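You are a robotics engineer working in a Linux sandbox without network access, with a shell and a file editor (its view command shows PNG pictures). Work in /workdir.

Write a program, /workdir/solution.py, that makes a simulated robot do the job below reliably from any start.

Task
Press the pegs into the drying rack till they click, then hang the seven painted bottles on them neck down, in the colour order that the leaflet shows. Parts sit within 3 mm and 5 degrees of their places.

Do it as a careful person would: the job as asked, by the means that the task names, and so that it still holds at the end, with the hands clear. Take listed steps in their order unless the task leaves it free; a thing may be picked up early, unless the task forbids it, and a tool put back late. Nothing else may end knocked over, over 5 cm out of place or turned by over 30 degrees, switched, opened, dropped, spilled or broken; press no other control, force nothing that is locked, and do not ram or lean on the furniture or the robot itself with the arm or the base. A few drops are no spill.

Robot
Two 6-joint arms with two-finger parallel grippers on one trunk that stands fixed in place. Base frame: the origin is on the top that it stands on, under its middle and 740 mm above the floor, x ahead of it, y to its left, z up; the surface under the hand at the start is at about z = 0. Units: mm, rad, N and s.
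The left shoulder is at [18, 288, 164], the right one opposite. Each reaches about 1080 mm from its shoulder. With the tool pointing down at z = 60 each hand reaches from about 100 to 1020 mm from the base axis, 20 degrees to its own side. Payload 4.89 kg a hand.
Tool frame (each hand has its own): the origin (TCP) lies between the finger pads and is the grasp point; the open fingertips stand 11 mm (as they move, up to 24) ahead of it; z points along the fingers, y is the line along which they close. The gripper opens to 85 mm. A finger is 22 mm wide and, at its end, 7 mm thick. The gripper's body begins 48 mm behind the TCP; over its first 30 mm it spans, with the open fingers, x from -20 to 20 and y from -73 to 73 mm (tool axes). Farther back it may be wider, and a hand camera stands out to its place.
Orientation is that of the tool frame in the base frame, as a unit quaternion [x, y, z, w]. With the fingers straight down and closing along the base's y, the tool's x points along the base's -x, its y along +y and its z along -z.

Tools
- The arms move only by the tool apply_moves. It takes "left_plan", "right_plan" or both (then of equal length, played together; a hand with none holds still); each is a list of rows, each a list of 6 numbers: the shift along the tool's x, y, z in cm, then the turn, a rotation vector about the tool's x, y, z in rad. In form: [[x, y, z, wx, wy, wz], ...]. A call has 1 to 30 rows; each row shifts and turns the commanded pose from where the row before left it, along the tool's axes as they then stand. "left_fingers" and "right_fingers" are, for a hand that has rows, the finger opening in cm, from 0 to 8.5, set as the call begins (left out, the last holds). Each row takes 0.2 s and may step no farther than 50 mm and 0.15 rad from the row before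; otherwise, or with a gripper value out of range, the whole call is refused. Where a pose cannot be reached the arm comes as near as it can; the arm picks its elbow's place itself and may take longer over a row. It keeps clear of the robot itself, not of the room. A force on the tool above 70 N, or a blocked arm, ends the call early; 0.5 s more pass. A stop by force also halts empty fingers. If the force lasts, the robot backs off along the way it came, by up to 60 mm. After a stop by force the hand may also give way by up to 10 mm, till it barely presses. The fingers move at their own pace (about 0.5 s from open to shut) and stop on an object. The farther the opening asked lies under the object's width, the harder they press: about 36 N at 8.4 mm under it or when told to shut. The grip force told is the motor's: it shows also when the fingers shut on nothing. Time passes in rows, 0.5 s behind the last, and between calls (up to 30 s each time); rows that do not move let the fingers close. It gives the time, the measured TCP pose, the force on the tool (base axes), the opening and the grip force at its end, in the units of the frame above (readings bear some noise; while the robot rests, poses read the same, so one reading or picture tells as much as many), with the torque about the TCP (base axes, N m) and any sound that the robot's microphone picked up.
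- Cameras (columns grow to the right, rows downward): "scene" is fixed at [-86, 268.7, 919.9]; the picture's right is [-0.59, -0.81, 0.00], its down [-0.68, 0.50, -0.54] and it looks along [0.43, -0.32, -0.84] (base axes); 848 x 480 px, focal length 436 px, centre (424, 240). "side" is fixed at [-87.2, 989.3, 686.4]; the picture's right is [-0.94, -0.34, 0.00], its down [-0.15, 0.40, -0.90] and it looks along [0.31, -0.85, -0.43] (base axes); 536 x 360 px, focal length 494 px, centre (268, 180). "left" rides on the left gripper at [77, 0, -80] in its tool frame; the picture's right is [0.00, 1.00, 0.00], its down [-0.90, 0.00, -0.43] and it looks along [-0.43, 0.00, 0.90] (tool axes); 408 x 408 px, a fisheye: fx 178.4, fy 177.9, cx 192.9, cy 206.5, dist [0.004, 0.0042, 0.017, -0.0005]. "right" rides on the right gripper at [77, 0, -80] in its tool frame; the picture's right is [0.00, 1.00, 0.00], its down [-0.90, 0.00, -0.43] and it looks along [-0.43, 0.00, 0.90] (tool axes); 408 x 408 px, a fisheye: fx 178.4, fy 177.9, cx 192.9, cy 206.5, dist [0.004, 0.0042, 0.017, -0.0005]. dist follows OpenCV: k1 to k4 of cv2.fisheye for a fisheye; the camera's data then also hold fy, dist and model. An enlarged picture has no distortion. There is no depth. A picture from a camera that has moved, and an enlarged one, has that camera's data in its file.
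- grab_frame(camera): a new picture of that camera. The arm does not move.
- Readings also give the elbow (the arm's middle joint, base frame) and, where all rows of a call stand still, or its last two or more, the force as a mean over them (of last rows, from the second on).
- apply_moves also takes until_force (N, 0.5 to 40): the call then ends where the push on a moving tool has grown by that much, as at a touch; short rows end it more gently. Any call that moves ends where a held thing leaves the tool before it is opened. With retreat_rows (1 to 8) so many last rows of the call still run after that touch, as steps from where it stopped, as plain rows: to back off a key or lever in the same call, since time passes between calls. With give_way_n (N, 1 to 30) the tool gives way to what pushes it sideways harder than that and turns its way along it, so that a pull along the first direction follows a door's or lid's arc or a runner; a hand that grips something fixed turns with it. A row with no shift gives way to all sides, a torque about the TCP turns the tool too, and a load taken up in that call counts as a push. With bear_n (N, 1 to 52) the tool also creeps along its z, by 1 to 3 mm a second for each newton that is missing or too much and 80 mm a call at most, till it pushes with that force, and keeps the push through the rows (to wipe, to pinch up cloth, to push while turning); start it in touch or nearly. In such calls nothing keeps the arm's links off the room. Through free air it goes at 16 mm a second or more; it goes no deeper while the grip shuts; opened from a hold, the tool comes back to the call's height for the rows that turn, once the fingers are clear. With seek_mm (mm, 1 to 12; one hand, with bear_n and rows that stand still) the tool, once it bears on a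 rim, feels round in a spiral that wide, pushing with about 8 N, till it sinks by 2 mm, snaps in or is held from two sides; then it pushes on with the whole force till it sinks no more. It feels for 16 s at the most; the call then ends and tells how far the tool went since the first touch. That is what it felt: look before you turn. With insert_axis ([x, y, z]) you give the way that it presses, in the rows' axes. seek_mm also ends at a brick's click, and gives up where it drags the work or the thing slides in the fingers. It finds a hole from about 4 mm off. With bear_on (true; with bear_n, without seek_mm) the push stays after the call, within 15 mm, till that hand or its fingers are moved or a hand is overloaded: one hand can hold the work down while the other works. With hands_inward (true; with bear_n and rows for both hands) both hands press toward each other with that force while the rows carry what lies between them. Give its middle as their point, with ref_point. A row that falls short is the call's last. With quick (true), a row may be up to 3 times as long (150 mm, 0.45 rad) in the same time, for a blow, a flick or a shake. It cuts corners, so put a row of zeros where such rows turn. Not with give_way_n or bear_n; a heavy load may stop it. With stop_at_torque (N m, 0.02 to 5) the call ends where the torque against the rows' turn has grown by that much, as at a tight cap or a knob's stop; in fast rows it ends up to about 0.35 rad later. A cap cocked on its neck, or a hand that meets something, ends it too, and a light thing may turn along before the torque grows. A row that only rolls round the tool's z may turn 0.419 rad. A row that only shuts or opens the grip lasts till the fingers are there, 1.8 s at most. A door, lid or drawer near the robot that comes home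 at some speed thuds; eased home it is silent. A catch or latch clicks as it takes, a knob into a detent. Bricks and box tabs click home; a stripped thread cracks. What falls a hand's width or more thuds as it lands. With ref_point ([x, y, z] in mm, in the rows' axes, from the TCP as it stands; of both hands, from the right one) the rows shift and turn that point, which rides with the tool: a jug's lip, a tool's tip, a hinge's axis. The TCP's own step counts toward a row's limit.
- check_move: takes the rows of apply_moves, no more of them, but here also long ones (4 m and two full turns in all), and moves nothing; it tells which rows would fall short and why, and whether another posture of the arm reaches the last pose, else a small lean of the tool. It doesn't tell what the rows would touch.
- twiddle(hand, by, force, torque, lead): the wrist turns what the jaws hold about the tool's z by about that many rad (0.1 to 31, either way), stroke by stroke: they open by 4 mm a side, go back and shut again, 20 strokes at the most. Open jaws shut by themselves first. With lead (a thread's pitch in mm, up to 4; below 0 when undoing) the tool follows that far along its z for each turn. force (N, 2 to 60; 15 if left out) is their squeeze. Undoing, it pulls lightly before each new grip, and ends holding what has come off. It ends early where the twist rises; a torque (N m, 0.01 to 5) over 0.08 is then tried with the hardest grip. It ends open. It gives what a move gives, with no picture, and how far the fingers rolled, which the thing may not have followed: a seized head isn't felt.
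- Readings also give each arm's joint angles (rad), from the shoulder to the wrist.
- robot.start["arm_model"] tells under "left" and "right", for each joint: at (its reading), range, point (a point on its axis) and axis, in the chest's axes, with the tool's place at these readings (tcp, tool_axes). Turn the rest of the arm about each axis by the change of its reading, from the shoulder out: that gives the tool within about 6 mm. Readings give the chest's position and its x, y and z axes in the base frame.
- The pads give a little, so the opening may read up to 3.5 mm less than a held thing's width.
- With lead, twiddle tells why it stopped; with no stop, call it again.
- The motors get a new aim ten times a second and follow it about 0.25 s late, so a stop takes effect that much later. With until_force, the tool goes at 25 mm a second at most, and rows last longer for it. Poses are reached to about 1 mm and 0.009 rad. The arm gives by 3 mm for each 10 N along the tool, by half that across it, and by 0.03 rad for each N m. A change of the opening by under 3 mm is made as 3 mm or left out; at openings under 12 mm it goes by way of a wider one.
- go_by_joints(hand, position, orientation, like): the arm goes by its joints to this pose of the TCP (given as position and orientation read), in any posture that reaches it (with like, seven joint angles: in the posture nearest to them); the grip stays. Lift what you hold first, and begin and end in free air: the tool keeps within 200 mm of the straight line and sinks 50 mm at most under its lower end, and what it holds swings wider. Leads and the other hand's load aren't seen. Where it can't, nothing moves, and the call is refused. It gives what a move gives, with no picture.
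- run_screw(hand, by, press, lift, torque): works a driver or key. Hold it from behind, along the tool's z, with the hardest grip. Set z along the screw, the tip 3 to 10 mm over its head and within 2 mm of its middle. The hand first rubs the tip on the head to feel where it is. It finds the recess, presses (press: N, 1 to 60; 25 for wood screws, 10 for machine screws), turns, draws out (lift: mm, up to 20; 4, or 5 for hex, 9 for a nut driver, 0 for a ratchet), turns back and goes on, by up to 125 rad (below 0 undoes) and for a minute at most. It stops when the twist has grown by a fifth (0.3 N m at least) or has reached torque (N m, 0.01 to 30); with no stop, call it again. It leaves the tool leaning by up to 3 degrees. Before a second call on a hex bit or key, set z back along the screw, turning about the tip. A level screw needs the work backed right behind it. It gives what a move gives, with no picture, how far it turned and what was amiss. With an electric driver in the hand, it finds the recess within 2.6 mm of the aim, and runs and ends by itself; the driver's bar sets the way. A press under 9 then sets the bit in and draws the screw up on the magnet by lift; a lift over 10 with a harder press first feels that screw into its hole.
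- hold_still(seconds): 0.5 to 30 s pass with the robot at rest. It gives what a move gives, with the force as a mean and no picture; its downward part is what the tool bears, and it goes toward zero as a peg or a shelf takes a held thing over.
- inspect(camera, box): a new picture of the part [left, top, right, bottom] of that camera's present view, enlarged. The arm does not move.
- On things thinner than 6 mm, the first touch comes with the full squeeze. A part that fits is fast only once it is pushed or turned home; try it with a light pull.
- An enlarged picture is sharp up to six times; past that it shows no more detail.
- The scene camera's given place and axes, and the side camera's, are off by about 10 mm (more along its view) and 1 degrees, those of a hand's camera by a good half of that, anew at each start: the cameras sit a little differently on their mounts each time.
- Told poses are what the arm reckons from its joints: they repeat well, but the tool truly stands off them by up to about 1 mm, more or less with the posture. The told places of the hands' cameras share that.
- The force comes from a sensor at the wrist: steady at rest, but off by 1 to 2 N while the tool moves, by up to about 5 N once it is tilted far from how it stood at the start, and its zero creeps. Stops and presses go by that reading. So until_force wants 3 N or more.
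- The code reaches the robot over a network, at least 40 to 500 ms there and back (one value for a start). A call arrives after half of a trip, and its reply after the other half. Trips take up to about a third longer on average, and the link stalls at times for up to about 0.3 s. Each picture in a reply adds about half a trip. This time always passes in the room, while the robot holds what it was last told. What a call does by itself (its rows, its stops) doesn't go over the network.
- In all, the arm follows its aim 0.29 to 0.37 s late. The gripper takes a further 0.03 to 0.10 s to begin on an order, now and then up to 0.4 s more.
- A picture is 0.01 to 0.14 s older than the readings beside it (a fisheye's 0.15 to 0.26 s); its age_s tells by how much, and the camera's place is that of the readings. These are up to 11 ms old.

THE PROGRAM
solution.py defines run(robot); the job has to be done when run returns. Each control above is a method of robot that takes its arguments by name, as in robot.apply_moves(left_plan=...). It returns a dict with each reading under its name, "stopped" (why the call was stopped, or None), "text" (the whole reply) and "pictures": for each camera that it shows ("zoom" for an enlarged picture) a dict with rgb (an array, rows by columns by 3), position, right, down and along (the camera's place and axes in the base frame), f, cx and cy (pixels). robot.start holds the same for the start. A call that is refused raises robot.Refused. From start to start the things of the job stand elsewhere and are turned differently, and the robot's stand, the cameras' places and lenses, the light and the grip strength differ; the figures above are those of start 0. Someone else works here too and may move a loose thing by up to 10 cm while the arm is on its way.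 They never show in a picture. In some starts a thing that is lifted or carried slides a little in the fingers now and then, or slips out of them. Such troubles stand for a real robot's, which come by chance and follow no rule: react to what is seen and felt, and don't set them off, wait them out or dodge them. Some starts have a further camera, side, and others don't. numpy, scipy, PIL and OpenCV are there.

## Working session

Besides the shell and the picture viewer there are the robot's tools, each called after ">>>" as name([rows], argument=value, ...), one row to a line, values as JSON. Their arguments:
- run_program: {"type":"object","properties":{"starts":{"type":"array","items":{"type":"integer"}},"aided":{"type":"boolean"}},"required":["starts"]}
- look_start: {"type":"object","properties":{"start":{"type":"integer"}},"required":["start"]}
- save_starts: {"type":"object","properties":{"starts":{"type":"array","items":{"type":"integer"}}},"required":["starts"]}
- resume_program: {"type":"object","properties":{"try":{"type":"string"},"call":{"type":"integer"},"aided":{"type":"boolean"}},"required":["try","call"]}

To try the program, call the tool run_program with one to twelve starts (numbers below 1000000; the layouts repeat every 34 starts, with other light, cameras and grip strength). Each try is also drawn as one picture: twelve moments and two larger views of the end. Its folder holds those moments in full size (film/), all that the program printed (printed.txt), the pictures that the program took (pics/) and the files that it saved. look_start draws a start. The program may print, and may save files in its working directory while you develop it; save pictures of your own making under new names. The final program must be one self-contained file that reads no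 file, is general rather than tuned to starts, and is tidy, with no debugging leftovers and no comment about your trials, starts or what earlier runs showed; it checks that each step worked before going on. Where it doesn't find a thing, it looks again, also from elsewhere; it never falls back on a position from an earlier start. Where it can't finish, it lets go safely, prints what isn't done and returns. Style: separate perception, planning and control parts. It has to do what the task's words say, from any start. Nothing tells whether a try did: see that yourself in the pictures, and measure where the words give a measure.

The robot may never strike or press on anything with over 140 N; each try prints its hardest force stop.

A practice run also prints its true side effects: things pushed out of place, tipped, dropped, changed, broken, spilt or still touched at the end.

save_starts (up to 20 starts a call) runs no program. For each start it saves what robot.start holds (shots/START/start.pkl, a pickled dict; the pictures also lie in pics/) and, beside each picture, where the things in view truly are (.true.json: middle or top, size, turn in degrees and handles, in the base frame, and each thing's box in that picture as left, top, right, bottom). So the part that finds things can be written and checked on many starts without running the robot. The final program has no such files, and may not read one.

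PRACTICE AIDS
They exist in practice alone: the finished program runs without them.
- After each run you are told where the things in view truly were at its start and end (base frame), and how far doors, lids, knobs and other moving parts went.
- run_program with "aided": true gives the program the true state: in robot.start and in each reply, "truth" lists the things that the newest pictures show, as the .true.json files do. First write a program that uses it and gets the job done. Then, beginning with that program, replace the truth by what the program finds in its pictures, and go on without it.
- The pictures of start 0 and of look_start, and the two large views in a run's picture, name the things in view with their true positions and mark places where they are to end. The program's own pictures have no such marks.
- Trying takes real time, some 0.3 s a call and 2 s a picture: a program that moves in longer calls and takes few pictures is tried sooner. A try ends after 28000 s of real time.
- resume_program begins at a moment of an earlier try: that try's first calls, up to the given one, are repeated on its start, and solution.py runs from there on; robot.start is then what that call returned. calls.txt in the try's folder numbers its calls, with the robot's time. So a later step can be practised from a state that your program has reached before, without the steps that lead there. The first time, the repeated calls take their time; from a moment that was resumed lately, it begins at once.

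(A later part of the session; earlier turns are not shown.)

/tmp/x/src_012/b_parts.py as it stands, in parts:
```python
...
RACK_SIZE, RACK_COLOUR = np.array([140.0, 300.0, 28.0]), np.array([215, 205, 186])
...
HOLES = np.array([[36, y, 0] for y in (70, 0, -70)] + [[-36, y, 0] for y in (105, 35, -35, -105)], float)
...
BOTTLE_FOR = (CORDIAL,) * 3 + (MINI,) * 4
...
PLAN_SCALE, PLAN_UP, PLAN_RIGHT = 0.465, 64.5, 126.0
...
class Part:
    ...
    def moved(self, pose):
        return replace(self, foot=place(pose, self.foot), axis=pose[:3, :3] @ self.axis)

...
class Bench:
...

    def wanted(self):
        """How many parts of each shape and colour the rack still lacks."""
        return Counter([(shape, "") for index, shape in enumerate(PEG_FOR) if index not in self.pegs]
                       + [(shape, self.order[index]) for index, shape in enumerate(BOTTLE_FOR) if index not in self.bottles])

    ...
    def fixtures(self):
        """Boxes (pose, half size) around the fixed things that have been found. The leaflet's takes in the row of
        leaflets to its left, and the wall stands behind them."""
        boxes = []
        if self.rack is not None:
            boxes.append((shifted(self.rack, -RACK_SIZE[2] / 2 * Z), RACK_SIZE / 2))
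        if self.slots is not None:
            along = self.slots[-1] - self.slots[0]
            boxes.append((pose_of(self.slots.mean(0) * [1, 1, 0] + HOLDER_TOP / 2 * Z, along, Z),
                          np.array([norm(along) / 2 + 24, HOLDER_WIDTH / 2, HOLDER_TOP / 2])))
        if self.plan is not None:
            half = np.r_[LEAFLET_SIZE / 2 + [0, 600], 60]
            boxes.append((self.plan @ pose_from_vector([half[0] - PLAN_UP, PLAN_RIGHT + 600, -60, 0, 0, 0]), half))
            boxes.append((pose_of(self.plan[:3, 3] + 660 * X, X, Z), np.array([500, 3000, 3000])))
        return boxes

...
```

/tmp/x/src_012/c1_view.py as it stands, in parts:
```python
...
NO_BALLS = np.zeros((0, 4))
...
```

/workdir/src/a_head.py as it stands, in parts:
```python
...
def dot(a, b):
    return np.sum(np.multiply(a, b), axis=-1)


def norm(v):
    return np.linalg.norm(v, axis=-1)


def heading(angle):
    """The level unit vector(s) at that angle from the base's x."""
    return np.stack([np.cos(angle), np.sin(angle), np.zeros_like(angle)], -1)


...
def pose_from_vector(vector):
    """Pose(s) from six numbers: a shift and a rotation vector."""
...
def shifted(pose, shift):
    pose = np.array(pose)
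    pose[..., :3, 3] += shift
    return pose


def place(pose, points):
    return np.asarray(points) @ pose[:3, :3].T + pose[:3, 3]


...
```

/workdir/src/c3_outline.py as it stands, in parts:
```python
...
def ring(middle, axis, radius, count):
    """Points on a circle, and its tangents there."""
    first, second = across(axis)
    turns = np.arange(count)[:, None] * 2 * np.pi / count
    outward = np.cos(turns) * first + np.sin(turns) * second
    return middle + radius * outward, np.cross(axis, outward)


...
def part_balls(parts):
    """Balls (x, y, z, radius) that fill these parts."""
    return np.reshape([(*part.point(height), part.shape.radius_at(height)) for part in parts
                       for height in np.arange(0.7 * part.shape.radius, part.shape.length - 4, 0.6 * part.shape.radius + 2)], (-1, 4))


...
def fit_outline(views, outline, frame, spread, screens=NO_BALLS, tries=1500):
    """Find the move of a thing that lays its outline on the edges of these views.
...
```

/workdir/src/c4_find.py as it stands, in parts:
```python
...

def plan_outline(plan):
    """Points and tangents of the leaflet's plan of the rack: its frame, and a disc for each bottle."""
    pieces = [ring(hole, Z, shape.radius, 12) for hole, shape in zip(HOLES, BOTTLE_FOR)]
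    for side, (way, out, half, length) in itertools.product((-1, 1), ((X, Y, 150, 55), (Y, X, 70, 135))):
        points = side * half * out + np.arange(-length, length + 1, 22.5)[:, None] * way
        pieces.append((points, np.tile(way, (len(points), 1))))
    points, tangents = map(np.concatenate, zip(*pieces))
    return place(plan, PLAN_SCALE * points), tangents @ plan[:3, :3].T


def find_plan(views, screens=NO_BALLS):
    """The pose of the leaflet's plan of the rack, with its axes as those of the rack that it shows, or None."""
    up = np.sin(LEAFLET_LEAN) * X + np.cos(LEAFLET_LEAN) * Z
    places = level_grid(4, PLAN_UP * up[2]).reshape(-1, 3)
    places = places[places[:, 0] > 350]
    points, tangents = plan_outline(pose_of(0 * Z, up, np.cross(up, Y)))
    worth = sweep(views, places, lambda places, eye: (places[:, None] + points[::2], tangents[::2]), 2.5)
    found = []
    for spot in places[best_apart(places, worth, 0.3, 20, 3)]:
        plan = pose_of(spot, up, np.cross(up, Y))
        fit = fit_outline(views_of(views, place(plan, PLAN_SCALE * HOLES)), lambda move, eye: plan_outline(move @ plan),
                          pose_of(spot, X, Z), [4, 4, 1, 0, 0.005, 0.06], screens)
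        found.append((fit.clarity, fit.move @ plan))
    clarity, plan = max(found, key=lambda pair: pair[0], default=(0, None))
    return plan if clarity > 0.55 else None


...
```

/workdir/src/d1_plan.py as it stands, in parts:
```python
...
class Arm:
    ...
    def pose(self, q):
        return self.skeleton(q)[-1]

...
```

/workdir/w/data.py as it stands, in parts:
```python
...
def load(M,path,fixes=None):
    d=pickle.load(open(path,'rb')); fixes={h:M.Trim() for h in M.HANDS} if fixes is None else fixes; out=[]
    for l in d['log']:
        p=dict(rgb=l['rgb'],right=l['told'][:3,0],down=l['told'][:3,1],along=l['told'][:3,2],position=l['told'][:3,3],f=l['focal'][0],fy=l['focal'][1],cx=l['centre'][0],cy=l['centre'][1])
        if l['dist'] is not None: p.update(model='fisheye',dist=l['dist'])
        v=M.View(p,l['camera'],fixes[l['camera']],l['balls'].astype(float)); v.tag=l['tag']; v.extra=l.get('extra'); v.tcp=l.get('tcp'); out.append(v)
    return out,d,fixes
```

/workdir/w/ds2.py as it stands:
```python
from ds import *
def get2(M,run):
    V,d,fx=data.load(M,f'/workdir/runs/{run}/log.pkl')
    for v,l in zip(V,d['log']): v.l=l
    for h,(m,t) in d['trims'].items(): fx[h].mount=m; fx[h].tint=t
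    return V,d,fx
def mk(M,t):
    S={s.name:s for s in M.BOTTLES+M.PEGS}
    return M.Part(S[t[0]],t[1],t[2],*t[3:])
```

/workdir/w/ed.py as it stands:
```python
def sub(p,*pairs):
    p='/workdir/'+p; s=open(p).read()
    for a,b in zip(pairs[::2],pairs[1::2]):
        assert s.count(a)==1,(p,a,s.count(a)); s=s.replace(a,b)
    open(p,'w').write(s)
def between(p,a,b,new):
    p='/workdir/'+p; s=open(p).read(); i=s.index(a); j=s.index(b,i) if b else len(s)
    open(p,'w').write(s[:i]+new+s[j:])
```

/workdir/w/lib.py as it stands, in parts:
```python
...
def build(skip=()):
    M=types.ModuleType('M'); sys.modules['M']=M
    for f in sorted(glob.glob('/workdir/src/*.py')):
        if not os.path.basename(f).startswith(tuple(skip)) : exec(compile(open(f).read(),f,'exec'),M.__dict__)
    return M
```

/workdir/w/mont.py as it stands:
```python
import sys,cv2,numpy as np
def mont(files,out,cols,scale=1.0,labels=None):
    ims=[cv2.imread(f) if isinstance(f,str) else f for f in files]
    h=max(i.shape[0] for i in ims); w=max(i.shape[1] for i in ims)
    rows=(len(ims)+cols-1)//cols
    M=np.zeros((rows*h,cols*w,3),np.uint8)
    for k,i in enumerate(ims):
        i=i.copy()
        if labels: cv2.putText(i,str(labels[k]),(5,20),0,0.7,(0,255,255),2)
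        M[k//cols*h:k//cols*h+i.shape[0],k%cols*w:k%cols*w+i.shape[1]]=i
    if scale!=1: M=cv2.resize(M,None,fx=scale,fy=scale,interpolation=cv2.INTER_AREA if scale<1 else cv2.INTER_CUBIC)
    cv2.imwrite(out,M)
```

```bash
cd /workdir/runs; for s in 38 89 115 68 75 73; do echo == $s; grep -E 'calibrate' 013_start$s/out.txt | cut -c1-170; python - <<E
import pickle,numpy as np
d=pickle.load(open('013_start$s/log.pkl','rb'))
for l in d['log']:
    r=[t for t in l['truth'] or [] if t['name']=='drying rack']
    if r: print('true',r[0]['centre'],r[0].get('turn'),{k:v for k,v in r[0].items() if k not in('centre','name','box')}); break
E
done; grep -E 'sight_place|fit_load|feel|seek|press|next_err' 013_start89/out.txt | cut -c1-190 | head -60
```

```text
== 38
82 calibrate [280.  -84.6  28.6] 0.03 {'left': 8, 'right': 8}
true [280.0, -85.0, 14.0] None {'size': [300.0, 140.0, 28.0], 'yaw': -90.0, 'tilt': 0, 'foot_top_z': [0.0, 28.0]}
== 89
100 calibrate [ 279.2 -184.7   28.3] 0.09 {'left': 6, 'right': 7}
true [280.0, -185.0, 14.0] None {'size': [300.0, 140.0, 28.0], 'yaw': -90.0, 'tilt': 0, 'foot_top_z': [0.0, 28.0]}
== 115
80 calibrate [279.7 266.1  28.3] 0.01 {'left': 7, 'right': 5}
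true [280.0, 265.0, 14.0] None {'size': [300.0, 140.0, 28.0], 'yaw': -90.0, 'tilt': 0, 'foot_top_z': [0.0, 28.0]}
== 68
74 calibrate [229.9 214.8  28.9] 0.04 {'left': 7, 'right': 5}
true [230.0, 215.0, 14.0] None {'size': [300.0, 140.0, 28.0], 'yaw': -90.0, 'tilt': 0, 'foot_top_z': [0.0, 28.0]}
== 75
88 calibrate [279.4 215.2  28.6] 0.10 {'left': 7, 'right': 6}
true [280.0, 215.0, 14.0] None {'size': [300.0, 140.0, 28.0], 'yaw': -90.0, 'tilt': 0, 'foot_top_z': [0.0, 28.0]}
== 73
107 calibrate [ 280.5 -184.7   28.5] -0.07 {'left': 7, 'right': 7}
true [280.0, -185.0, 14.0] None {'size': [300.0, 140.0, 28.0], 'yaw': -90.0, 'tilt': 0, 'foot_top_z': [0.0, 28.0]}
123 next_errand ==== 0 long peg [ 460. -441.   94.] right 143 [ 0.  0. -1.] > right [ 0.  0. -1.]
148 fit_load 1 c0.86/0.8 foot [-0.7  0.9 -0.7] end [-0.9  0.9 -0.7] err [-0.5 -1.1  0.3] tilt 0.2/0
148 sight_place c0.88/1.0 [0.9 0.9 0. ]
154 feel short [-0.2  0.   3.6] F [ 0.4  1.1 -2.5]
163 feel short [0.2 0.6 5.4] F [0.  0.2 0.8]
165 press True z 171.8 F [-0.1 -0.2 35.7]
167 next_errand ==== 1 long peg [ 460. -567.   94.] right 143 [ 0.  0. -1.] > right [ 0.  0. -1.]
192 fit_load 1 c0.87/0.8 foot [-0.8  1.1 -0.6] end [-0.8  0.9 -0.6] err [-0.5 -0.8 -0. ] tilt 0.2/0
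192 sight_place c0.86/1.0 [ 0.9  1.  -0. ]
197 feel short [-0.   0.4  9.8] F [-0.2 -0.2 -5.2]
214 seek z [ 312.2 -183.5  156.1] time: 214.4 left_position: [98.8, 110.6, 571.3] left_orientation: [0.667, 0.745, 0.002, -0.002] left_wrist_force: [-0.2, -0.7, -0.1] left_mean force: [-0.11
224 feel short [-0.4 -0.4  6.1] F [ 0.4 -0.1  0.8]
226 press True z 171.6 F [-0.5 -0.1 35.9]
228 next_errand ==== 2 long peg [ 460. -609.   94.] right 143 [ 0.  0. -1.] > right [ 0.  0. -1.]
252 fit_load 1 c0.87/0.8 foot [0.1 0.6 0. ] end [-0.   0.6  0. ] err [-1.  -0.3 -0.5] tilt 0.1/0
252 sight_place c0.85/1.0 [ 0.8  1.1 -0. ]
258 feel short [0.2 0.1 3.6] F [-0.2 -0.1 -1.5]
267 feel short [0.3 0.4 5.6] F [0.1 0.1 0.5]
270 press True z 171.8 F [-0.  -0.2 36.2]
272 next_errand ==== 3 short peg [ 460. -399.   80.] right 113 [ 0.  0. -1.] > right [ 0.  0. -1.]
295 fit_load 1 c0.89/0.8 foot [-0.3  1.3 -0.5] end [-0.5  0.9 -0.5] err [-1.3 -1.1 -0.4] tilt 0.3/0
295 sight_place c0.89/1.0 [0.8 1.6 0. ]
301 feel short [0.1 0.9 4. ] F [-0.3  0.2 -0.2]
310 feel short [-0.2  0.6  5.5] F [-0.1 -0.2  0.5]
312 press True z 141.5 F [-0.3 -0.3 35.6]
314 next_errand ==== 4 short peg [ 460. -483.   80.] right 113 [ 0.  0. -1.] > right [ 0.  0. -1.]
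339 fit_load 1 c0.91/0.8 foot [-0.2  1.2  0.1] end [0.  0.9 0.1] err [-1.2 -0.8 -0.3] tilt 0.2/0
339 sight_place c0.82/1.0 [ 0.8  1.1 -0. ]
344 feel short [-0.  -0.3  9.9] F [ 0.2 -0.2 -5.5]
362 seek z [ 238.7 -149.   126.3] time: 362.0 left_position: [98.8, 110.6, 571.3] left_orientation: [0.667, 0.745, 0.002, -0.002] left_wrist_force: [-0.2, -0.3, -0.1] left_mean force: [-0.1,
372 feel short [0.2 0.1 6.5] F [ 0.4 -0.1  0.6]
374 press True z 141.4 F [ 0.2  0.1 35.9]
376 next_errand ==== 5 short peg [ 460. -525.   80.] right 113 [ 0.  0. -1.] > right [ 0.  0. -1.]
401 fit_load 1 c0.90/0.8 foot [-0.2  1.  -0.4] end [-0.3  0.8 -0.4] err [-1.  -0.2  0.3] tilt 0.0/0
401 sight_place c0.79/1.0 [ 2.1  2.7 -0. ]
403 fit_load 1 c0.92/0.8 foot [-0.1 -0.  -0.2] end [-0.2 -0.  -0.2] err [-0.5 -0.6  0.3] tilt 0.0/0
403 sight_place c0.83/1.0 [ 2.2  2.7 -0. ]
409 feel short [-0.1  0.2  4.3] F [-0.1  0.  -1.3]
418 feel short [-0.2  0.1  5.5] F [0.  0.1 0.6]
421 press True z 141.4 F [-0.  -0.3 35.9]
423 next_errand ==== 6 short peg [ 460. -651.   80.] right 113 [ 0.  0. -1.] > right [ 0.  0. -1.]
447 fit_load 1 c0.90/0.9 foot [-0.1  0.6 -0.1] end [-0.   0.4 -0.1] err [-0.5 -0.3  0.6] tilt 0.5/0
447 sight_place c0.84/1.0 [2.5 1.6 0. ]
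450 fit_load 1 c0.89/0.8 foot [-0.3  0.3 -0.2] end [-0.3  0.2 -0.2] err [-1.1 -0.1  0.6] tilt 0.3/0
450 sight_place c0.85/1.0 [ 2.4  1.7 -0. ]
456 feel short [0.4 0.6 5.6] F [-0.5 -0.6 -1.6]
465 feel short [0.6 0.1 5. ] F [ 0.5 -0.5  0.2]
467 press True z 141.6 F [-0.1 -0.4 35.5]
469 next_errand ==== 3 pink mini bottle [ 223. -459.   59.] right 91 [ 0.5  0.  -0.9] > left [0. 0. 1.]
502 fit_load 2 c0.78/1.8 foot [-0.2  0.3 -0. ] end [-0.7  0.7 -0.3] err [-0.3 -1.3  0.2] tilt 132.3/132
521 fit_load 1 c0.80/1.0 foot [ 1.4 -0.7 -0.7] end [ 1.9 -0.8 -0.7] err [-1.5 -0.4 -1.1] tilt 179.4/180
521 sight_place c0.82/1.0 [-1.4 -2.7 -0. ]
524 fit_load 1 c0.78/1.0 foot [ 0.4 -0.3 -0.7] end [ 0.3 -0.4 -0.7] err [-1.6  0.2  0.1] tilt 179.8/180
524 sight_place c0.84/1.0 [-1.2 -3.   0. ]
532 feel short [1.1 0.3 8.5] F [ 0.2 -0.2  0.8]
536 next_errand ==== 0 black cordial bottle [ 430. -783.   24.] right 120 [-0.9  0.  -0.3] > left [0. 0. 1.]
558 fit_load 1 c0.81/1.0 foot [ 0.3  0.3 -0.1] end [0.2 0.1 0.3] err [ 0.1 -0.6 -0.2] tilt 90.4/90
568 fit_load 2 c0.78/1.9 foot [ 0.3 -0.9  0.8] end [ 0.2 -0.8  1. ] err [-0.3  0.4 -0.2] tilt 165.2/165
585 fit_load 1 c0.83/1.0 foot [ 0.7 -0.6  0.3] end [ 0.3 -0.8  0.3] err [-1.5  0.2 -0.6] tilt 179.7/180
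585 sight_place c0.74/1.0 [-0.9 -2.9  0. ]
```

```bash
cd /workdir/runs; for s in 013_start38 013_start89 013_start68 013_start73 012_start70 012_start81; do echo == $s; python - <<E
import pickle,numpy as np
d=pickle.load(open('$s/log.pkl','rb')); last={}
for l in d['log']:
    for t in l['truth'] or []:
        if t['name'] in('drying rack','bottle board'):
            k=(tuple(t['centre']),t['yaw'])
            if last.get(t['name'])!=k: print(round(l['time']),t['name'],k); last[t['name']]=k
E
done; cat 013_start89/printed.txt | head; grep -n -i -B2 -A3 seek 013_start89/calls.txt | cut -c1-400 | head -30; ls 013_start89
```

```text
== 013_start38
3 bottle board ((350.0, -425.0, 22.0), -90.0)
21 drying rack ((280.0, -85.0, 14.0), -90.0)
344 bottle board ((349.0, -425.0, 22.0), -90.0)
== 013_start89
24 bottle board ((350.0, -525.0, 22.0), -90.0)
36 drying rack ((280.0, -185.0, 14.0), -90.0)
252 drying rack ((279.0, -185.0, 14.0), -90.0)
382 bottle board ((349.0, -525.0, 22.0), -90.0)
401 drying rack ((278.0, -187.0, 14.0), -90.0)
== 013_start68
3 drying rack ((230.0, 215.0, 14.0), -90.0)
9 bottle board ((300.0, -125.0, 22.0), -90.0)
290 drying rack ((229.0, 217.0, 14.0), -90.0)
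358 bottle board ((301.0, -125.0, 22.0), -90.0)
== 013_start73
3 bottle board ((350.0, -525.0, 22.0), -90.0)
39 drying rack ((280.0, -185.0, 14.0), -90.0)
== 012_start70
3 bottle board ((350.0, -25.0, 22.0), -90.0)
7 drying rack ((280.0, 315.0, 14.0), -90.0)
348 bottle board ((349.0, -25.0, 22.0), -90.0)
405 bottle board ((350.0, -25.0, 22.0), -90.0)
== 012_start81
3 drying rack ((280.0, 265.0, 14.0), -90.0)
12 bottle board ((350.0, -75.0, 22.0), -90.0)
374 bottle board ((351.0, -75.0, 22.0), -90.0)
Setback: no part that is wanted next is in reach.
Setback: no part that is wanted next is in reach.
Setback: no part that is wanted next is in reach.
Stopping: there were too many setbacks in a row.
Not done: the cordial bottle for place 1 is not hung; the cordial bottle for place 2 is not hung; the cordial bottle for place 3 is not hung; the mini bottle fo
END 1190
calls.txt
film
film.png
log.pkl
out.txt
pics
printed.txt
solution.py
```

```bash
cd /workdir/runs; python - <<'E'
import glob,re
for f in sorted(glob.glob('01[23]_*/out.txt')):
    L=open(f).read().split('\n'); row=[]; peg=False
    for i,l in enumerate(L):
        if 'next_errand' in l: peg=' peg ' in l; tilt=l.split('[')[-1]; hand=l.split('>')[-1][:3]
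        if peg and 'feel' in l and 'sight_place' in L[i-1]:
            n=[float(x) for x in re.findall(r'-?\d+\.\d*',l)]
            row.append(f'{hand}{"" if tilt.split()[0] in("0.","-0.") else "t"} {n[2]:.1f}({n[3]:.0f},{n[4]:.0f},{n[5]:.0f})')
    print(f[:12],' '.join(row))
E
sed -n '/def plant_peg/,/def press_peg/p' /tmp/x/src_012/h_handler.py; grep -n -E '^ *(1[0-9][0-9]) ' 013_start89/calls.txt | sed -n 1,3p | cut -c1-300; grep -n 'bear_n' 013_start89/calls.txt | head -4 | cut -c1-600
```

```text
012_start70/  le 12.9(-0,0,1)  le 13.2(-0,-0,1)  le 4.5(-0,-0,-1)  let 3.0(-0,0,0)  le 3.7(0,0,-1)  ri 19.5(-0,-0,0)  ri 3.6(0,-0,0)
012_start76/  ri 14.1(0,0,1)  ri 24.3(-0,0,0)  ri 4.6(-0,-0,0)  ri 14.9(0,-0,1)  ri 14.8(-0,0,1)  ri 14.8(0,-0,0)  ri 14.5(0,0,1)  ri 4.8(0,-1,-1)  ri 4.9(1,0,-1)  ri 5.0(0,0,0)  ri 4.8(1,0,-1)
012_start81/  le 12.6(0,0,1)  le 12.2(1,-0,1)  le 9.7(0,0,-5)  le 3.6(0,-0,0)  ri 20.2(-0,-0,-0)  ri 4.7(-0,-0,0)  ri 4.2(-0,-0,-1)
013_start115  le 3.1(0,-0,-2)  le 4.1(0,-1,-1)  le 4.1(1,-0,-2)  le 3.6(0,-0,-1)  le 4.5(1,-0,-1)  le 5.1(1,-1,-0)  ri 4.6(1,0,1)
013_start38/  ri 4.6(0,-0,-0)  ri 4.2(-0,-1,-0)  ri 3.7(0,-1,-2)  ri 3.3(0,0,-2)  ri 3.4(1,0,-3)  ri 19.1(0,-0,0)  ri 3.8(0,-0,-1)
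013_start68/  ri 4.3(0,-0,1)  ri 5.1(-0,0,0)  ri 4.3(0,-0,0)  ri 9.8(0,0,-5)  ri 4.9(-0,-0,-0)  ri 5.1(0,1,0)  ri 4.9(0,0,1)
013_start73/  ri 4.2(1,0,-0)  ri 4.6(-1,-0,-1)  ri 4.2(-0,0,-1)  ri 4.0(0,0,-2)  ri 3.3(0,-0,-2)  ri 5.3(0,-0,-1)  ri 4.4(0,-0,-1)
013_start75/  ri 4.9(2,-0,2)  ri 4.8(2,1,2)  ri 5.3(1,0,1)  ri 4.3(1,1,1)  ri 3.8(0,0,1)  ri 4.5(1,0,0)  ri 6.0(1,0,1)
013_start89/  ri 3.6(0,1,-2)  ri 9.8(-0,-0,-5)  ri 3.6(-0,-0,-2)  ri 4.0(-0,0,-0)  ri 9.9(0,-0,-6)  ri 4.3(-0,0,-1)  ri 5.6(-0,-1,-2)
    def plant_peg(self, hand, index):
        """Stick the held peg into a hole, deep enough to stand there."""
        rig, goal = self.rig, self.bench.seated_peg(index)
        seat = self.line_up(hand, index, goal, RACK_SIZE[2])
        hover = rig.aim[hand]
        rig.feel(hand, seat, 8, step=2.5)
        self.mover.check()
        short = rig.pose(hand)[2, 3] - seat[2, 3]
        if short > HOLE_DEPTH - 6:
            self.mover.check(rig.slide(hand, hover, rest=0))
            raise Trouble(f"the {goal} does not go into its hole")
        self.bench.pegs[index] = replace(goal, foot=goal.foot + short * Z)
        self.let_go(hand, 4)

    def press_peg(self, index):
100:100 165.1 s apply_moves
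101:101 167.1 s apply_moves
102:102 168.6 s check_move
```

```bash
cd /workdir/runs; grep -h sight_place 01[23]_*/out.txt | awk '{print $3}' | sort | awk 'NR<=12' | tr '\n' ' '; echo; grep -h sight_place 01[23]_*/out.txt | awk '{print $3}' | sort -t/ -k2 | awk 'NR<=12' | tr '\n' ' '; echo; grep -B6 -A4 ' seek ' 013_start38/out.txt | cut -c1-170; grep -h -E 'fit_load' 013_*/out.txt | awk '{print $4}' | sort | head -8 | tr '\n' ' '; echo;  grep -h -E ' confirm' 013_*/out.txt | awk '{print $3}' | sort | head -8 | tr '\n' ' '; grep -A22 Setback 013_start75/out.txt | cut -c1-260;  grep -B4 Setback 013_start75/out.txt | cut -c1-200
```

```text
c0.00/0.0 c0.07/0.5 c0.07/1.0 c0.08/1.0 c0.13/1.0 c0.14/1.0 c0.16/1.0 c0.17/1.0 c0.18/1.0 c0.18/1.0 c0.18/1.0 c0.19/1.0 
c0.00/0.0 c0.07/0.5 c0.87/0.5 c0.73/0.7 c0.69/0.8 c0.07/1.0 c0.08/1.0 c0.13/1.0 c0.14/1.0 c0.16/1.0 c0.17/1.0 c0.18/1.0 
344 confirm c0.86/1.0 [-2.2  0.3 -0. ] err [-1.   1.7 -0.5] tilt 0.1/0
360 fit_load 1 c0.72/0.9 foot [ 0.4 -0.1  0.4] end [ 0.3 -0.1  0.4] err [-2.4  0.4  0.4] tilt 0.2/0
360 sight_place c0.71/1.0 [-1.8 -0.1  0. ]
363 fit_load 1 c0.71/0.8 foot [-0.2 -0.1  0. ] end [-0.2 -0.2  0. ] err [-2.8  1.   0.2] tilt 0.3/0
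363 sight_place c0.71/1.0 [-2.4  0.1 -0. ]
367 feel short [-0.3 -0.  19.1] F [ 0.1 -0.3  0. ]
373 seek z [ 241.  -119.4  123.2] time: 372.8 left_position: [409.5, 268.9, 413.8] left_orientation: [-0.296, 0.955, -0.001, -0.002] left_wrist_force: [-0.2, -0.8, -0.6] 
380 feel short [-0.  -0.1  6.2] F [ 0.7 -0.2  0.7]
383 press False z 142.6 F [-0.3 -0.5 39.4]
385 next_errand ==== 6 short peg [ 461. -550.   80.] right 113 [ 0.  0. -1.] > right [ 0.  0. -1.]
390 confirm c0.81/1.0 [-2.6  0.5  0. ] err [-0.9  1.9 -0.5] tilt 0.0/0
c0.52/1.9 c0.54/1.9 c0.55/1.8 c0.56/1.9 c0.59/1.9 c0.61/1.8 c0.61/1.9 c0.62/1.9 
c0.64/1.0 c0.65/1.0 c0.72/1.0 c0.72/1.0 c0.72/1.0 c0.74/1.0 c0.74/1.0 c0.74/1.0 Setback: the pink mini bottle has left the right hand.
762 search ['black', 'pink', 'black', 'pink', 'white', 'blue', 'pink'] missing [] [('pink mini bottle', [245.0, -117.0, 59.0], ''), ('pink mini bottle', [224.0, -188.0, 59.0], '')]
762 next_errand ==== 6 pink mini bottle [ 245. -117.   59.] right 91 [ 0.  0. -1.] > left [0. 0. 1.]
773 confirm c0.80/1.0 [-0.2 -0.2  0.7] err [-0.5 -0.5  0.7] tilt 0.1/0
796 fit_load 2 c0.79/1.8 foot [0.4 0.3 1.1] end [-0.  -0.2  1.1] err [-0.2  0.1  0.6] tilt 120.4/120
814 fit_load 1 c0.73/0.9 foot [0.2 0.6 0.3] end [0.2 0.7 0.3] err [-0.6  0.6  0.4] tilt 179.9/180
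814 sight_place c0.84/1.0 [0.2 0.9 0. ]
822 feel short [0.6 0.6 8.2] F [-0.2  0.9  1.5]
826 next_errand ==== 3 pink mini bottle [ 224. -188.   59.] left 91 [ 0.  0. -1.] > right [0. 0. 1.]
840 confirm c0.85/1.0 [-0.2  1.1  0.5] err [0.2 0.6 0.6] tilt 0.1/0
864 fit_load 2 c0.69/1.8 foot [-0.8 -0.2 -0.7] end [-1.4 -0.4 -0.7] err [-0.4  0.4  0.3] tilt 73.4/74
892 fit_load 1 c0.81/1.0 foot [1.  0.6 0.6] end [0.8 0.6 0.6] err [-0.  -0.5  0.4] tilt 179.9/180
892 sight_place c0.87/1.0 [0.8 0.5 0. ]
899 feel short [ 0.6 -0.3  8.5] F [1.6 1.1 1.1]
916 hanging_at 4 c0.66/3.0 white mini bottle [0.3 0.5 0.2] err [-0.3 -0.3 -0.2] tilt 179.6/180
916 hanging_at 0 c0.85/2.8 black cordial bottle [-0.2 -0.   0. ] err [ 0.1  0.3 -0.3] tilt 179.7/180
916 hanging_at 1 c0.85/3.0 pink cordial bottle [0.6 0.1 0.7] err [-0.   0.3  0.3] tilt 179.9/180
916 hanging_at 2 c0.84/2.8 black cordial bottle [ 0.9  0.1 -0.3] err [ 0.4  0.4 -0.7] tilt 179.5/180
916 hanging_at 5 c0.87/3.0 blue mini bottle [0.5 0.3 0.5] err [ 0.  -0.6  0.1] tilt 179.6/180
916 hanging_at 6 c0.83/2.9 pink mini bottle [ 0.8 -0.2  0.8] err [ 0.4 -0.1  0.4] tilt 179.5/180
916 hanging_at 3 c0.86/3.0 pink mini bottle [-0.7  0.3  0.4] err [-0.4  0.5  0.1] tilt 179.7/180
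All pegs are pressed home and all bottles hang.
END 916
709 sight_place c0.86/1.0 [ 0.3  0.9 -0. ]
716 feel short [0.8 0.1 8.1] F [0.8 0.6 1. ]
720 next_errand ==== 6 pink mini bottle [ 243. -119.   59.] right 91 [ 0.  0. -1.] > left [0. 0. 1.]
725 confirm c0.76/1.0 [1.3 0.2 0.7] err [0.7 0.1 0.8] tilt 0.1/0
Setback: the pink mini bottle has left the right hand.
```

```bash
cd /workdir/w; cat > q14.py <<'E'
from ds2 import *
from mont import mont
M=build(); ims=[]
for run in ('013_start89','013_start75'):
    V,d,fx=get2(M,run)
    ims+=[v.rgb[...,::-1] for v in V if v.tag=='look_at_rack'][:3]
mont(ims,'/tmp/x/a.png',3,0.6); print([i.shape for i in ims])
E
python q14.py
```

```text
[(408, 408, 3), (408, 408, 3), (408, 408, 3), (408, 408, 3), (408, 408, 3), (408, 408, 3)]
```

View /tmp/x/a.png

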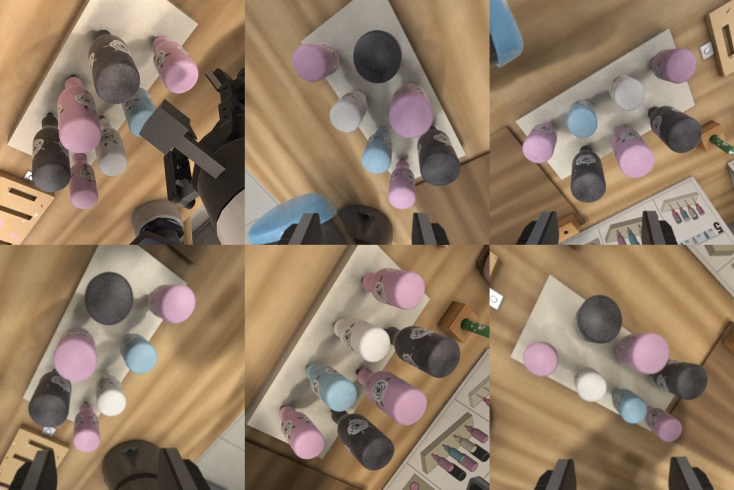

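```bash
cd /workdir/runs; python - <<'E'
import glob,re
for f in sorted(glob.glob('01[23]_*/out.txt')):
    L=open(f).read().split('\n'); row=[]
    for i,l in enumerate(L):
        if 'next_errand' in l: w=l.split()[3]+l.split()[4][0]+('p' if ' peg ' in l else 'b')
        if 'sight_place' in l: row.append(w+l.split()[2][2:5])
    print(f[:12],' '.join(row))
E
grep -B3 -A3 -h 'press False' 01[23]_*/out.txt | cut -c1-150 | head -40
```

```text
012_start70/ 0lp.76 0lp.73 1lp.79 1lp.75 2lp.74 3sp.71 4sp.76 5sp.86 5sp.87 6sp.86 0bb.13 1pb.22 1pb.18 1pb.18 1pb.17 1pb.19 1pb.16 1pb.18 1pb.14 2bb.74 3pb.75 4wb.76 5bb.80 6pb.75
012_start76/ 0lp.81 0lp.88 0lp.88 1lp.86 2lp.85 2lp.83 2lp.84 2lp.87 2lp.91 3sp.86 4sp.90 5sp.85 6sp.86
012_start81/ 0lp.70 0lp.70 1lp.72 1lp.66 2lp.75 3sp.68 4sp.89 5sp.83 6sp.85 0bb.08 1pb.07 2bb.74 3pb.71 3pb.71 4wb.73 4wb.69 5bb.73 6pb.86 0bb.07
013_start115 0lp.78 1lp.79 2lp.73 5sp.72 6sp.78 3sp.73 4sp.72 0bb.81 1pb.80 2bb.89 2bb.79 5bb.89 6pb.86 3pb.87 4wb.82
013_start38/ 0lp.68 0lp.72 1lp.76 2lp.74 3sp.70 4sp.72 5sp.71 5sp.71 6sp.75 3pb.79 4wb.79 0bb.81 1pb.84 2bb.80 5bb.83 6pb.00
013_start68/ 0lp.83 1lp.76 2lp.79 5sp.82 6sp.77 6sp.71 3sp.78 4sp.77 4sp.74 0bb.80 1pb.73 2bb.89 2bb.84 5bb.84 5bb.87 6pb.87 6pb.87 4wb.88 3pb.90 3pb.88
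013_start73/ 0lp.87 0lp.84 1lp.86 2lp.80 3sp.83 4sp.75 5sp.80 6sp.77 3pb.79 5bb.88 0bb.68 1pb.69 2bb.73 4wb.73 6pb.81
013_start75/ 0lp.68 1lp.68 2lp.68 4sp.75 5sp.69 6sp.72 3sp.73 4wb.85 0bb.88 1pb.91 2bb.87 5bb.86 6pb.84 3pb.87
013_start89/ 0lp.88 1lp.86 2lp.85 3sp.89 4sp.82 5sp.79 5sp.83 6sp.84 6sp.85 3pb.82 3pb.84 0bb.74 0bb.76 1pb.63 1pb.75 2bb.72 2bb.79 4wb.76 4wb.80 5bb.80 5bb.79 6pb.87 6pb.85
146 fit_load 1 c0.88/0.8 foot [-0.1 -0.   0. ] end [-0.1  0.2  0. ] err [-4.6  2.8 -6.2] tilt 0.3/2
146 sight_place c0.73/1.0 [-0.9  0.6  0. ]
151 feel short [ 0.4 -0.2 12.9] F [-0.2  0.1  0.6]
163 press False z 119.4 F [ 0.3  0.4 -0.2]
166 next_errand ==== 1 long peg [461.  58.  94.] left 143 [ 0.  0. -1.] > left [ 0.  0. -1.]
171 confirm c0.83/1.0 [-1.5  0.8 -0.3] err [-0.4 -0.5 -0.8] tilt 0.1/0
189 fit_load 1 c0.82/0.8 foot [-2.4  0.8  4.8] end [-8.4  0.7  5. ] err [-2.9  3.6 -6. ] tilt 2.0/0
--
191 fit_load 1 c0.85/0.8 foot [-0.4 -0.3  0.1] end [-0.1  0.2  0. ] err [-3.4  4.5 -5.8] tilt 0.4/2
191 sight_place c0.75/1.0 [-0.9  0.6  0. ]
196 feel short [-0.   0.5 13.2] F [-0.1 -0.2  1.3]
208 press False z 119.2 F [ 0.5  0.3 -0.2]
211 next_errand ==== 2 long peg [ 461. -110.   94.] left 143 [ 0.  0. -1.] > left [ 0.  0. -1.]
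216 confirm c0.72/1.0 [-1.4  1.2 -0.2] err [-0.3 -0.1 -0.7] tilt 0.1/0
234 fit_load 1 c0.73/0.8 foot [-0.4  1.1 -0.5] end [-1.   0.5 -0.5] err [-0.9  0.3  0.3] tilt 0.2/0
--
206 fit_load 1 c0.85/0.9 foot [ 0.3 -0.4 -0. ] end [-0.2 -0.2 -0. ] err [-1.5  5.9 -7.4] tilt 0.1/2
206 sight_place c0.70/1.0 [ 0.2  0.  -0. ]
212 feel short [ 0.3 -0.1 12.6] F [0.5 0.  0.8]
224 press False z 117.4 F [0.8 0.  0.1]
227 next_errand ==== 1 long peg [ 460. -117.   94.] left 143 [ 0.  0. -1.] > left [ 0.  0. -1.]
236 confirm c0.76/1.0 [ 0.7 -1.  -0.3] err [ 1.  -0.7 -0.8] tilt 0.1/0
255 fit_load 1 c0.84/0.9 foot [-3.  -1.1  8.2] end [-9.  -0.6  8.3] err [ 1.   5.5 -7.3] tilt 1.8/0
--
258 fit_load 1 c0.83/0.9 foot [-0.1  0.2  0.1] end [-0.2  0.1  0.1] err [ 1.   5.9 -7.6] tilt 0.4/2
258 sight_place c0.66/1.0 [ 0.2 -0.4 -0. ]
264 feel short [ 0.4  0.3 12.2] F [ 0.6 -0.4  1. ]
276 press False z 117.3 F [ 0.9 -0.1  0.2]
279 next_errand ==== 2 long peg [ 460. -159.   94.] left 143 [ 0.  0. -1.] > left [ 0.  0. -1.]
284 confirm c0.81/1.0 [ 0.4 -0.9 -0.4] err [ 0.7 -0.5 -0.9] tilt 0.1/0
303 fit_load 1 c0.73/0.8 foot [-0.2 -0.4  0.1] end [-0.1 -0.1  0.1] err [ 0.4 -0.2 -0.1] tilt 0.2/0
--
367 feel short [-0.3 -0.  19.1] F [ 0.1 -0.3  0. ]
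373 seek z [ 241.  -119.4  123.2] time: 372.8 left_position: [409.5, 268.9, 413.8] left_orientation: [-0.296, 0.955, -0.001, -0.002] left_wrist_force:
380 feel short [-0.  -0.1  6.2] F [ 0.7 -0.2  0.7]
383 press False z 142.6 F [-0.3 -0.5 39.4]
385 next_errand ==== 6 short peg [ 461. -550.   80.] right 113 [ 0.  0. -1.] > right [ 0.  0. -1.]
390 confirm c0.81/1.0 [-2.6  0.5  0. ] err [-0.9  1.9 -0.5] tilt 0.0/0
408 fit_load 1 c0.72/0.9 foot [ 0.3 -0.5  0.1] end [ 0.2 -0.4  0.1] err [-1.5  1.5  0.7] tilt 0.2/0
```

```bash
cd /workdir/w; python - <<'E'
from ed import *
sub('src/b_parts.py',
'''    def wanted(self):''','''    def move_rack(self, move):
        self.rack = move @ self.rack
        for parts in (self.pegs, self.bottles):
            parts.update({index: part.moved(move) for index, part in parts.items()})

    def wanted(self):''',
'Boxes (pose, half size) around the fixed things that have been found. The','Boxes (pose, half size) around the rack, the holder and the leaflet, as far as they are found. The')
between('src/c4_find.py','def plan_outline(plan):','def find_plan(','''def rack_outline(pose, scale=1.0, radii=()):
    """Points and tangents of the edges of the rack's top, drawn to a scale, and of circles with these radii on its places."""
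    pieces = [ring(hole, Z, radius, 12) for hole, radius in zip(HOLES, radii)]
    for side, (way, out) in itertools.product((-1, 1), ((X, Y), (Y, X))):
        length = dot(RACK_SIZE, way) / 2 - 15
        points = side * RACK_SIZE / 2 * out + np.arange(-length, length + 1, 22.5 if radii else 5)[:, None] * way
        pieces.append((points, np.tile(way, (len(points), 1))))
    points, tangents = map(np.concatenate, zip(*pieces))
    return place(pose, scale * points), tangents @ pose[:3, :3].T


def rack_move(views, rack, shift, screens=NO_BALLS):
    """The move by which the rack is seen to have slid, by about so many mm at most, or None if it is not seen."""
    fit = fit_outline(views, lambda move, eye: rack_outline(move @ rack), rack, [shift, shift, 0.3, 0, 0, shift / 200], screens,
                      tries=600 + 100 * shift)
    return fit.move if fit.clarity > 0.5 and fit.seen > 0.6 else None


def plan_outline(plan):
    """The leaflet's plan of the rack: its frame, and a disc for each bottle."""
    return rack_outline(plan, PLAN_SCALE, [shape.radius for shape in BOTTLE_FOR])


''')
E
cat > q15.py <<'E'
from ds2 import *
import glob,time
M=build(); rng=np.random.default_rng(0)
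fo=M.fit_outline; last={}
def f(*a,**k): last['f']=fo(*a,**k); return last['f']
M.fit_outline=f
for run in sorted(glob.glob('/workdir/runs/013*')):
    run=run.split('/')[-1]; V,d,fx=get2(M,run)
    W=[v for v in V if v.tag=='look_at_rack'][:3]
    true=[t for v in W for t in v.l['truth'] if t['name']=='drying rack']
    parts=[mk(M,p) for p in W[0].l['parts']]; t=time.time()
    mv=M.rack_move(W,d['rack'],3,M.part_balls(parts)); print(run,(mv@d['rack'])[:3,3].round(1),true[0]['centre'] if true else None,round(last['f'].clarity,2),round(last['f'].seen,1),round(time.time()-t,1))
    row=[]
    for k in range(5):
        a=rng.uniform(0,6.3); r=M.shifted(d['rack']@M.pose_from_vector([0,0,0,0,0,rng.normal()*0.25]),rng.uniform(20,100)*M.heading(np.array(a)))
        n=M.rack_move(W,r,3,M.part_balls(parts)); c=last['f'].clarity; t=time.time()
        m=M.rack_move(W,r,50); row.append(f"{c:.2f}|{last['f'].clarity:.2f} {M.norm((last['f'].move@r-mv@d['rack'])[:3,3]):.1f}")
    print('    ',row,round(time.time()-t,1))
E
python q15.py
```

```text
013_start115 [280.1 266.   28.6] [280.0, 265.0, 14.0] 0.93 2.0 0.2
     ['0.51|0.67 0.0', '0.08|0.67 0.0', '0.16|0.67 0.0', '0.25|0.67 0.0', '0.16|0.67 0.0'] 1.2
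013_start38 [281.  -85.8  28.6] [280.0, -85.0, 14.0] 0.92 2.0 0.2
     ['0.14|0.69 0.0', '0.11|0.69 0.0', '0.20|0.69 0.0', '0.14|0.69 0.0', '0.22|0.69 0.0'] 1.3
013_start68 [229.2 217.1  28.8] [229.0, 217.0, 14.0] 0.93 2.0 0.1
     ['0.70|0.69 0.2', '0.66|0.69 0.1', '0.30|0.68 0.2', '0.18|0.69 0.2', '0.16|0.69 0.2'] 1.1
013_start73 [ 280.8 -185.3   28.7] [280.0, -185.0, 14.0] 0.89 1.7 0.1
     ['0.16|0.61 0.0', '0.22|0.61 0.0', '0.69|0.61 0.0', '0.16|0.61 0.0', '0.21|0.61 0.0'] 1.2
013_start75 [279.8 215.5  28.7] [280.0, 215.0, 14.0] 0.9 1.8 0.1
     ['0.16|0.59 0.0', '0.19|0.60 0.0', '0.19|0.60 0.0', '0.20|0.60 0.0', '0.20|0.60 0.0'] 1.3
013_start89 [ 276.9 -185.4   28.3] [278.0, -187.0, 14.0] 0.88 1.7 0.2
     ['0.17|0.59 0.0', '0.14|0.59 0.0', '0.18|0.59 0.0', '0.15|0.59 0.0', '0.14|0.59 0.0'] 0.9
```

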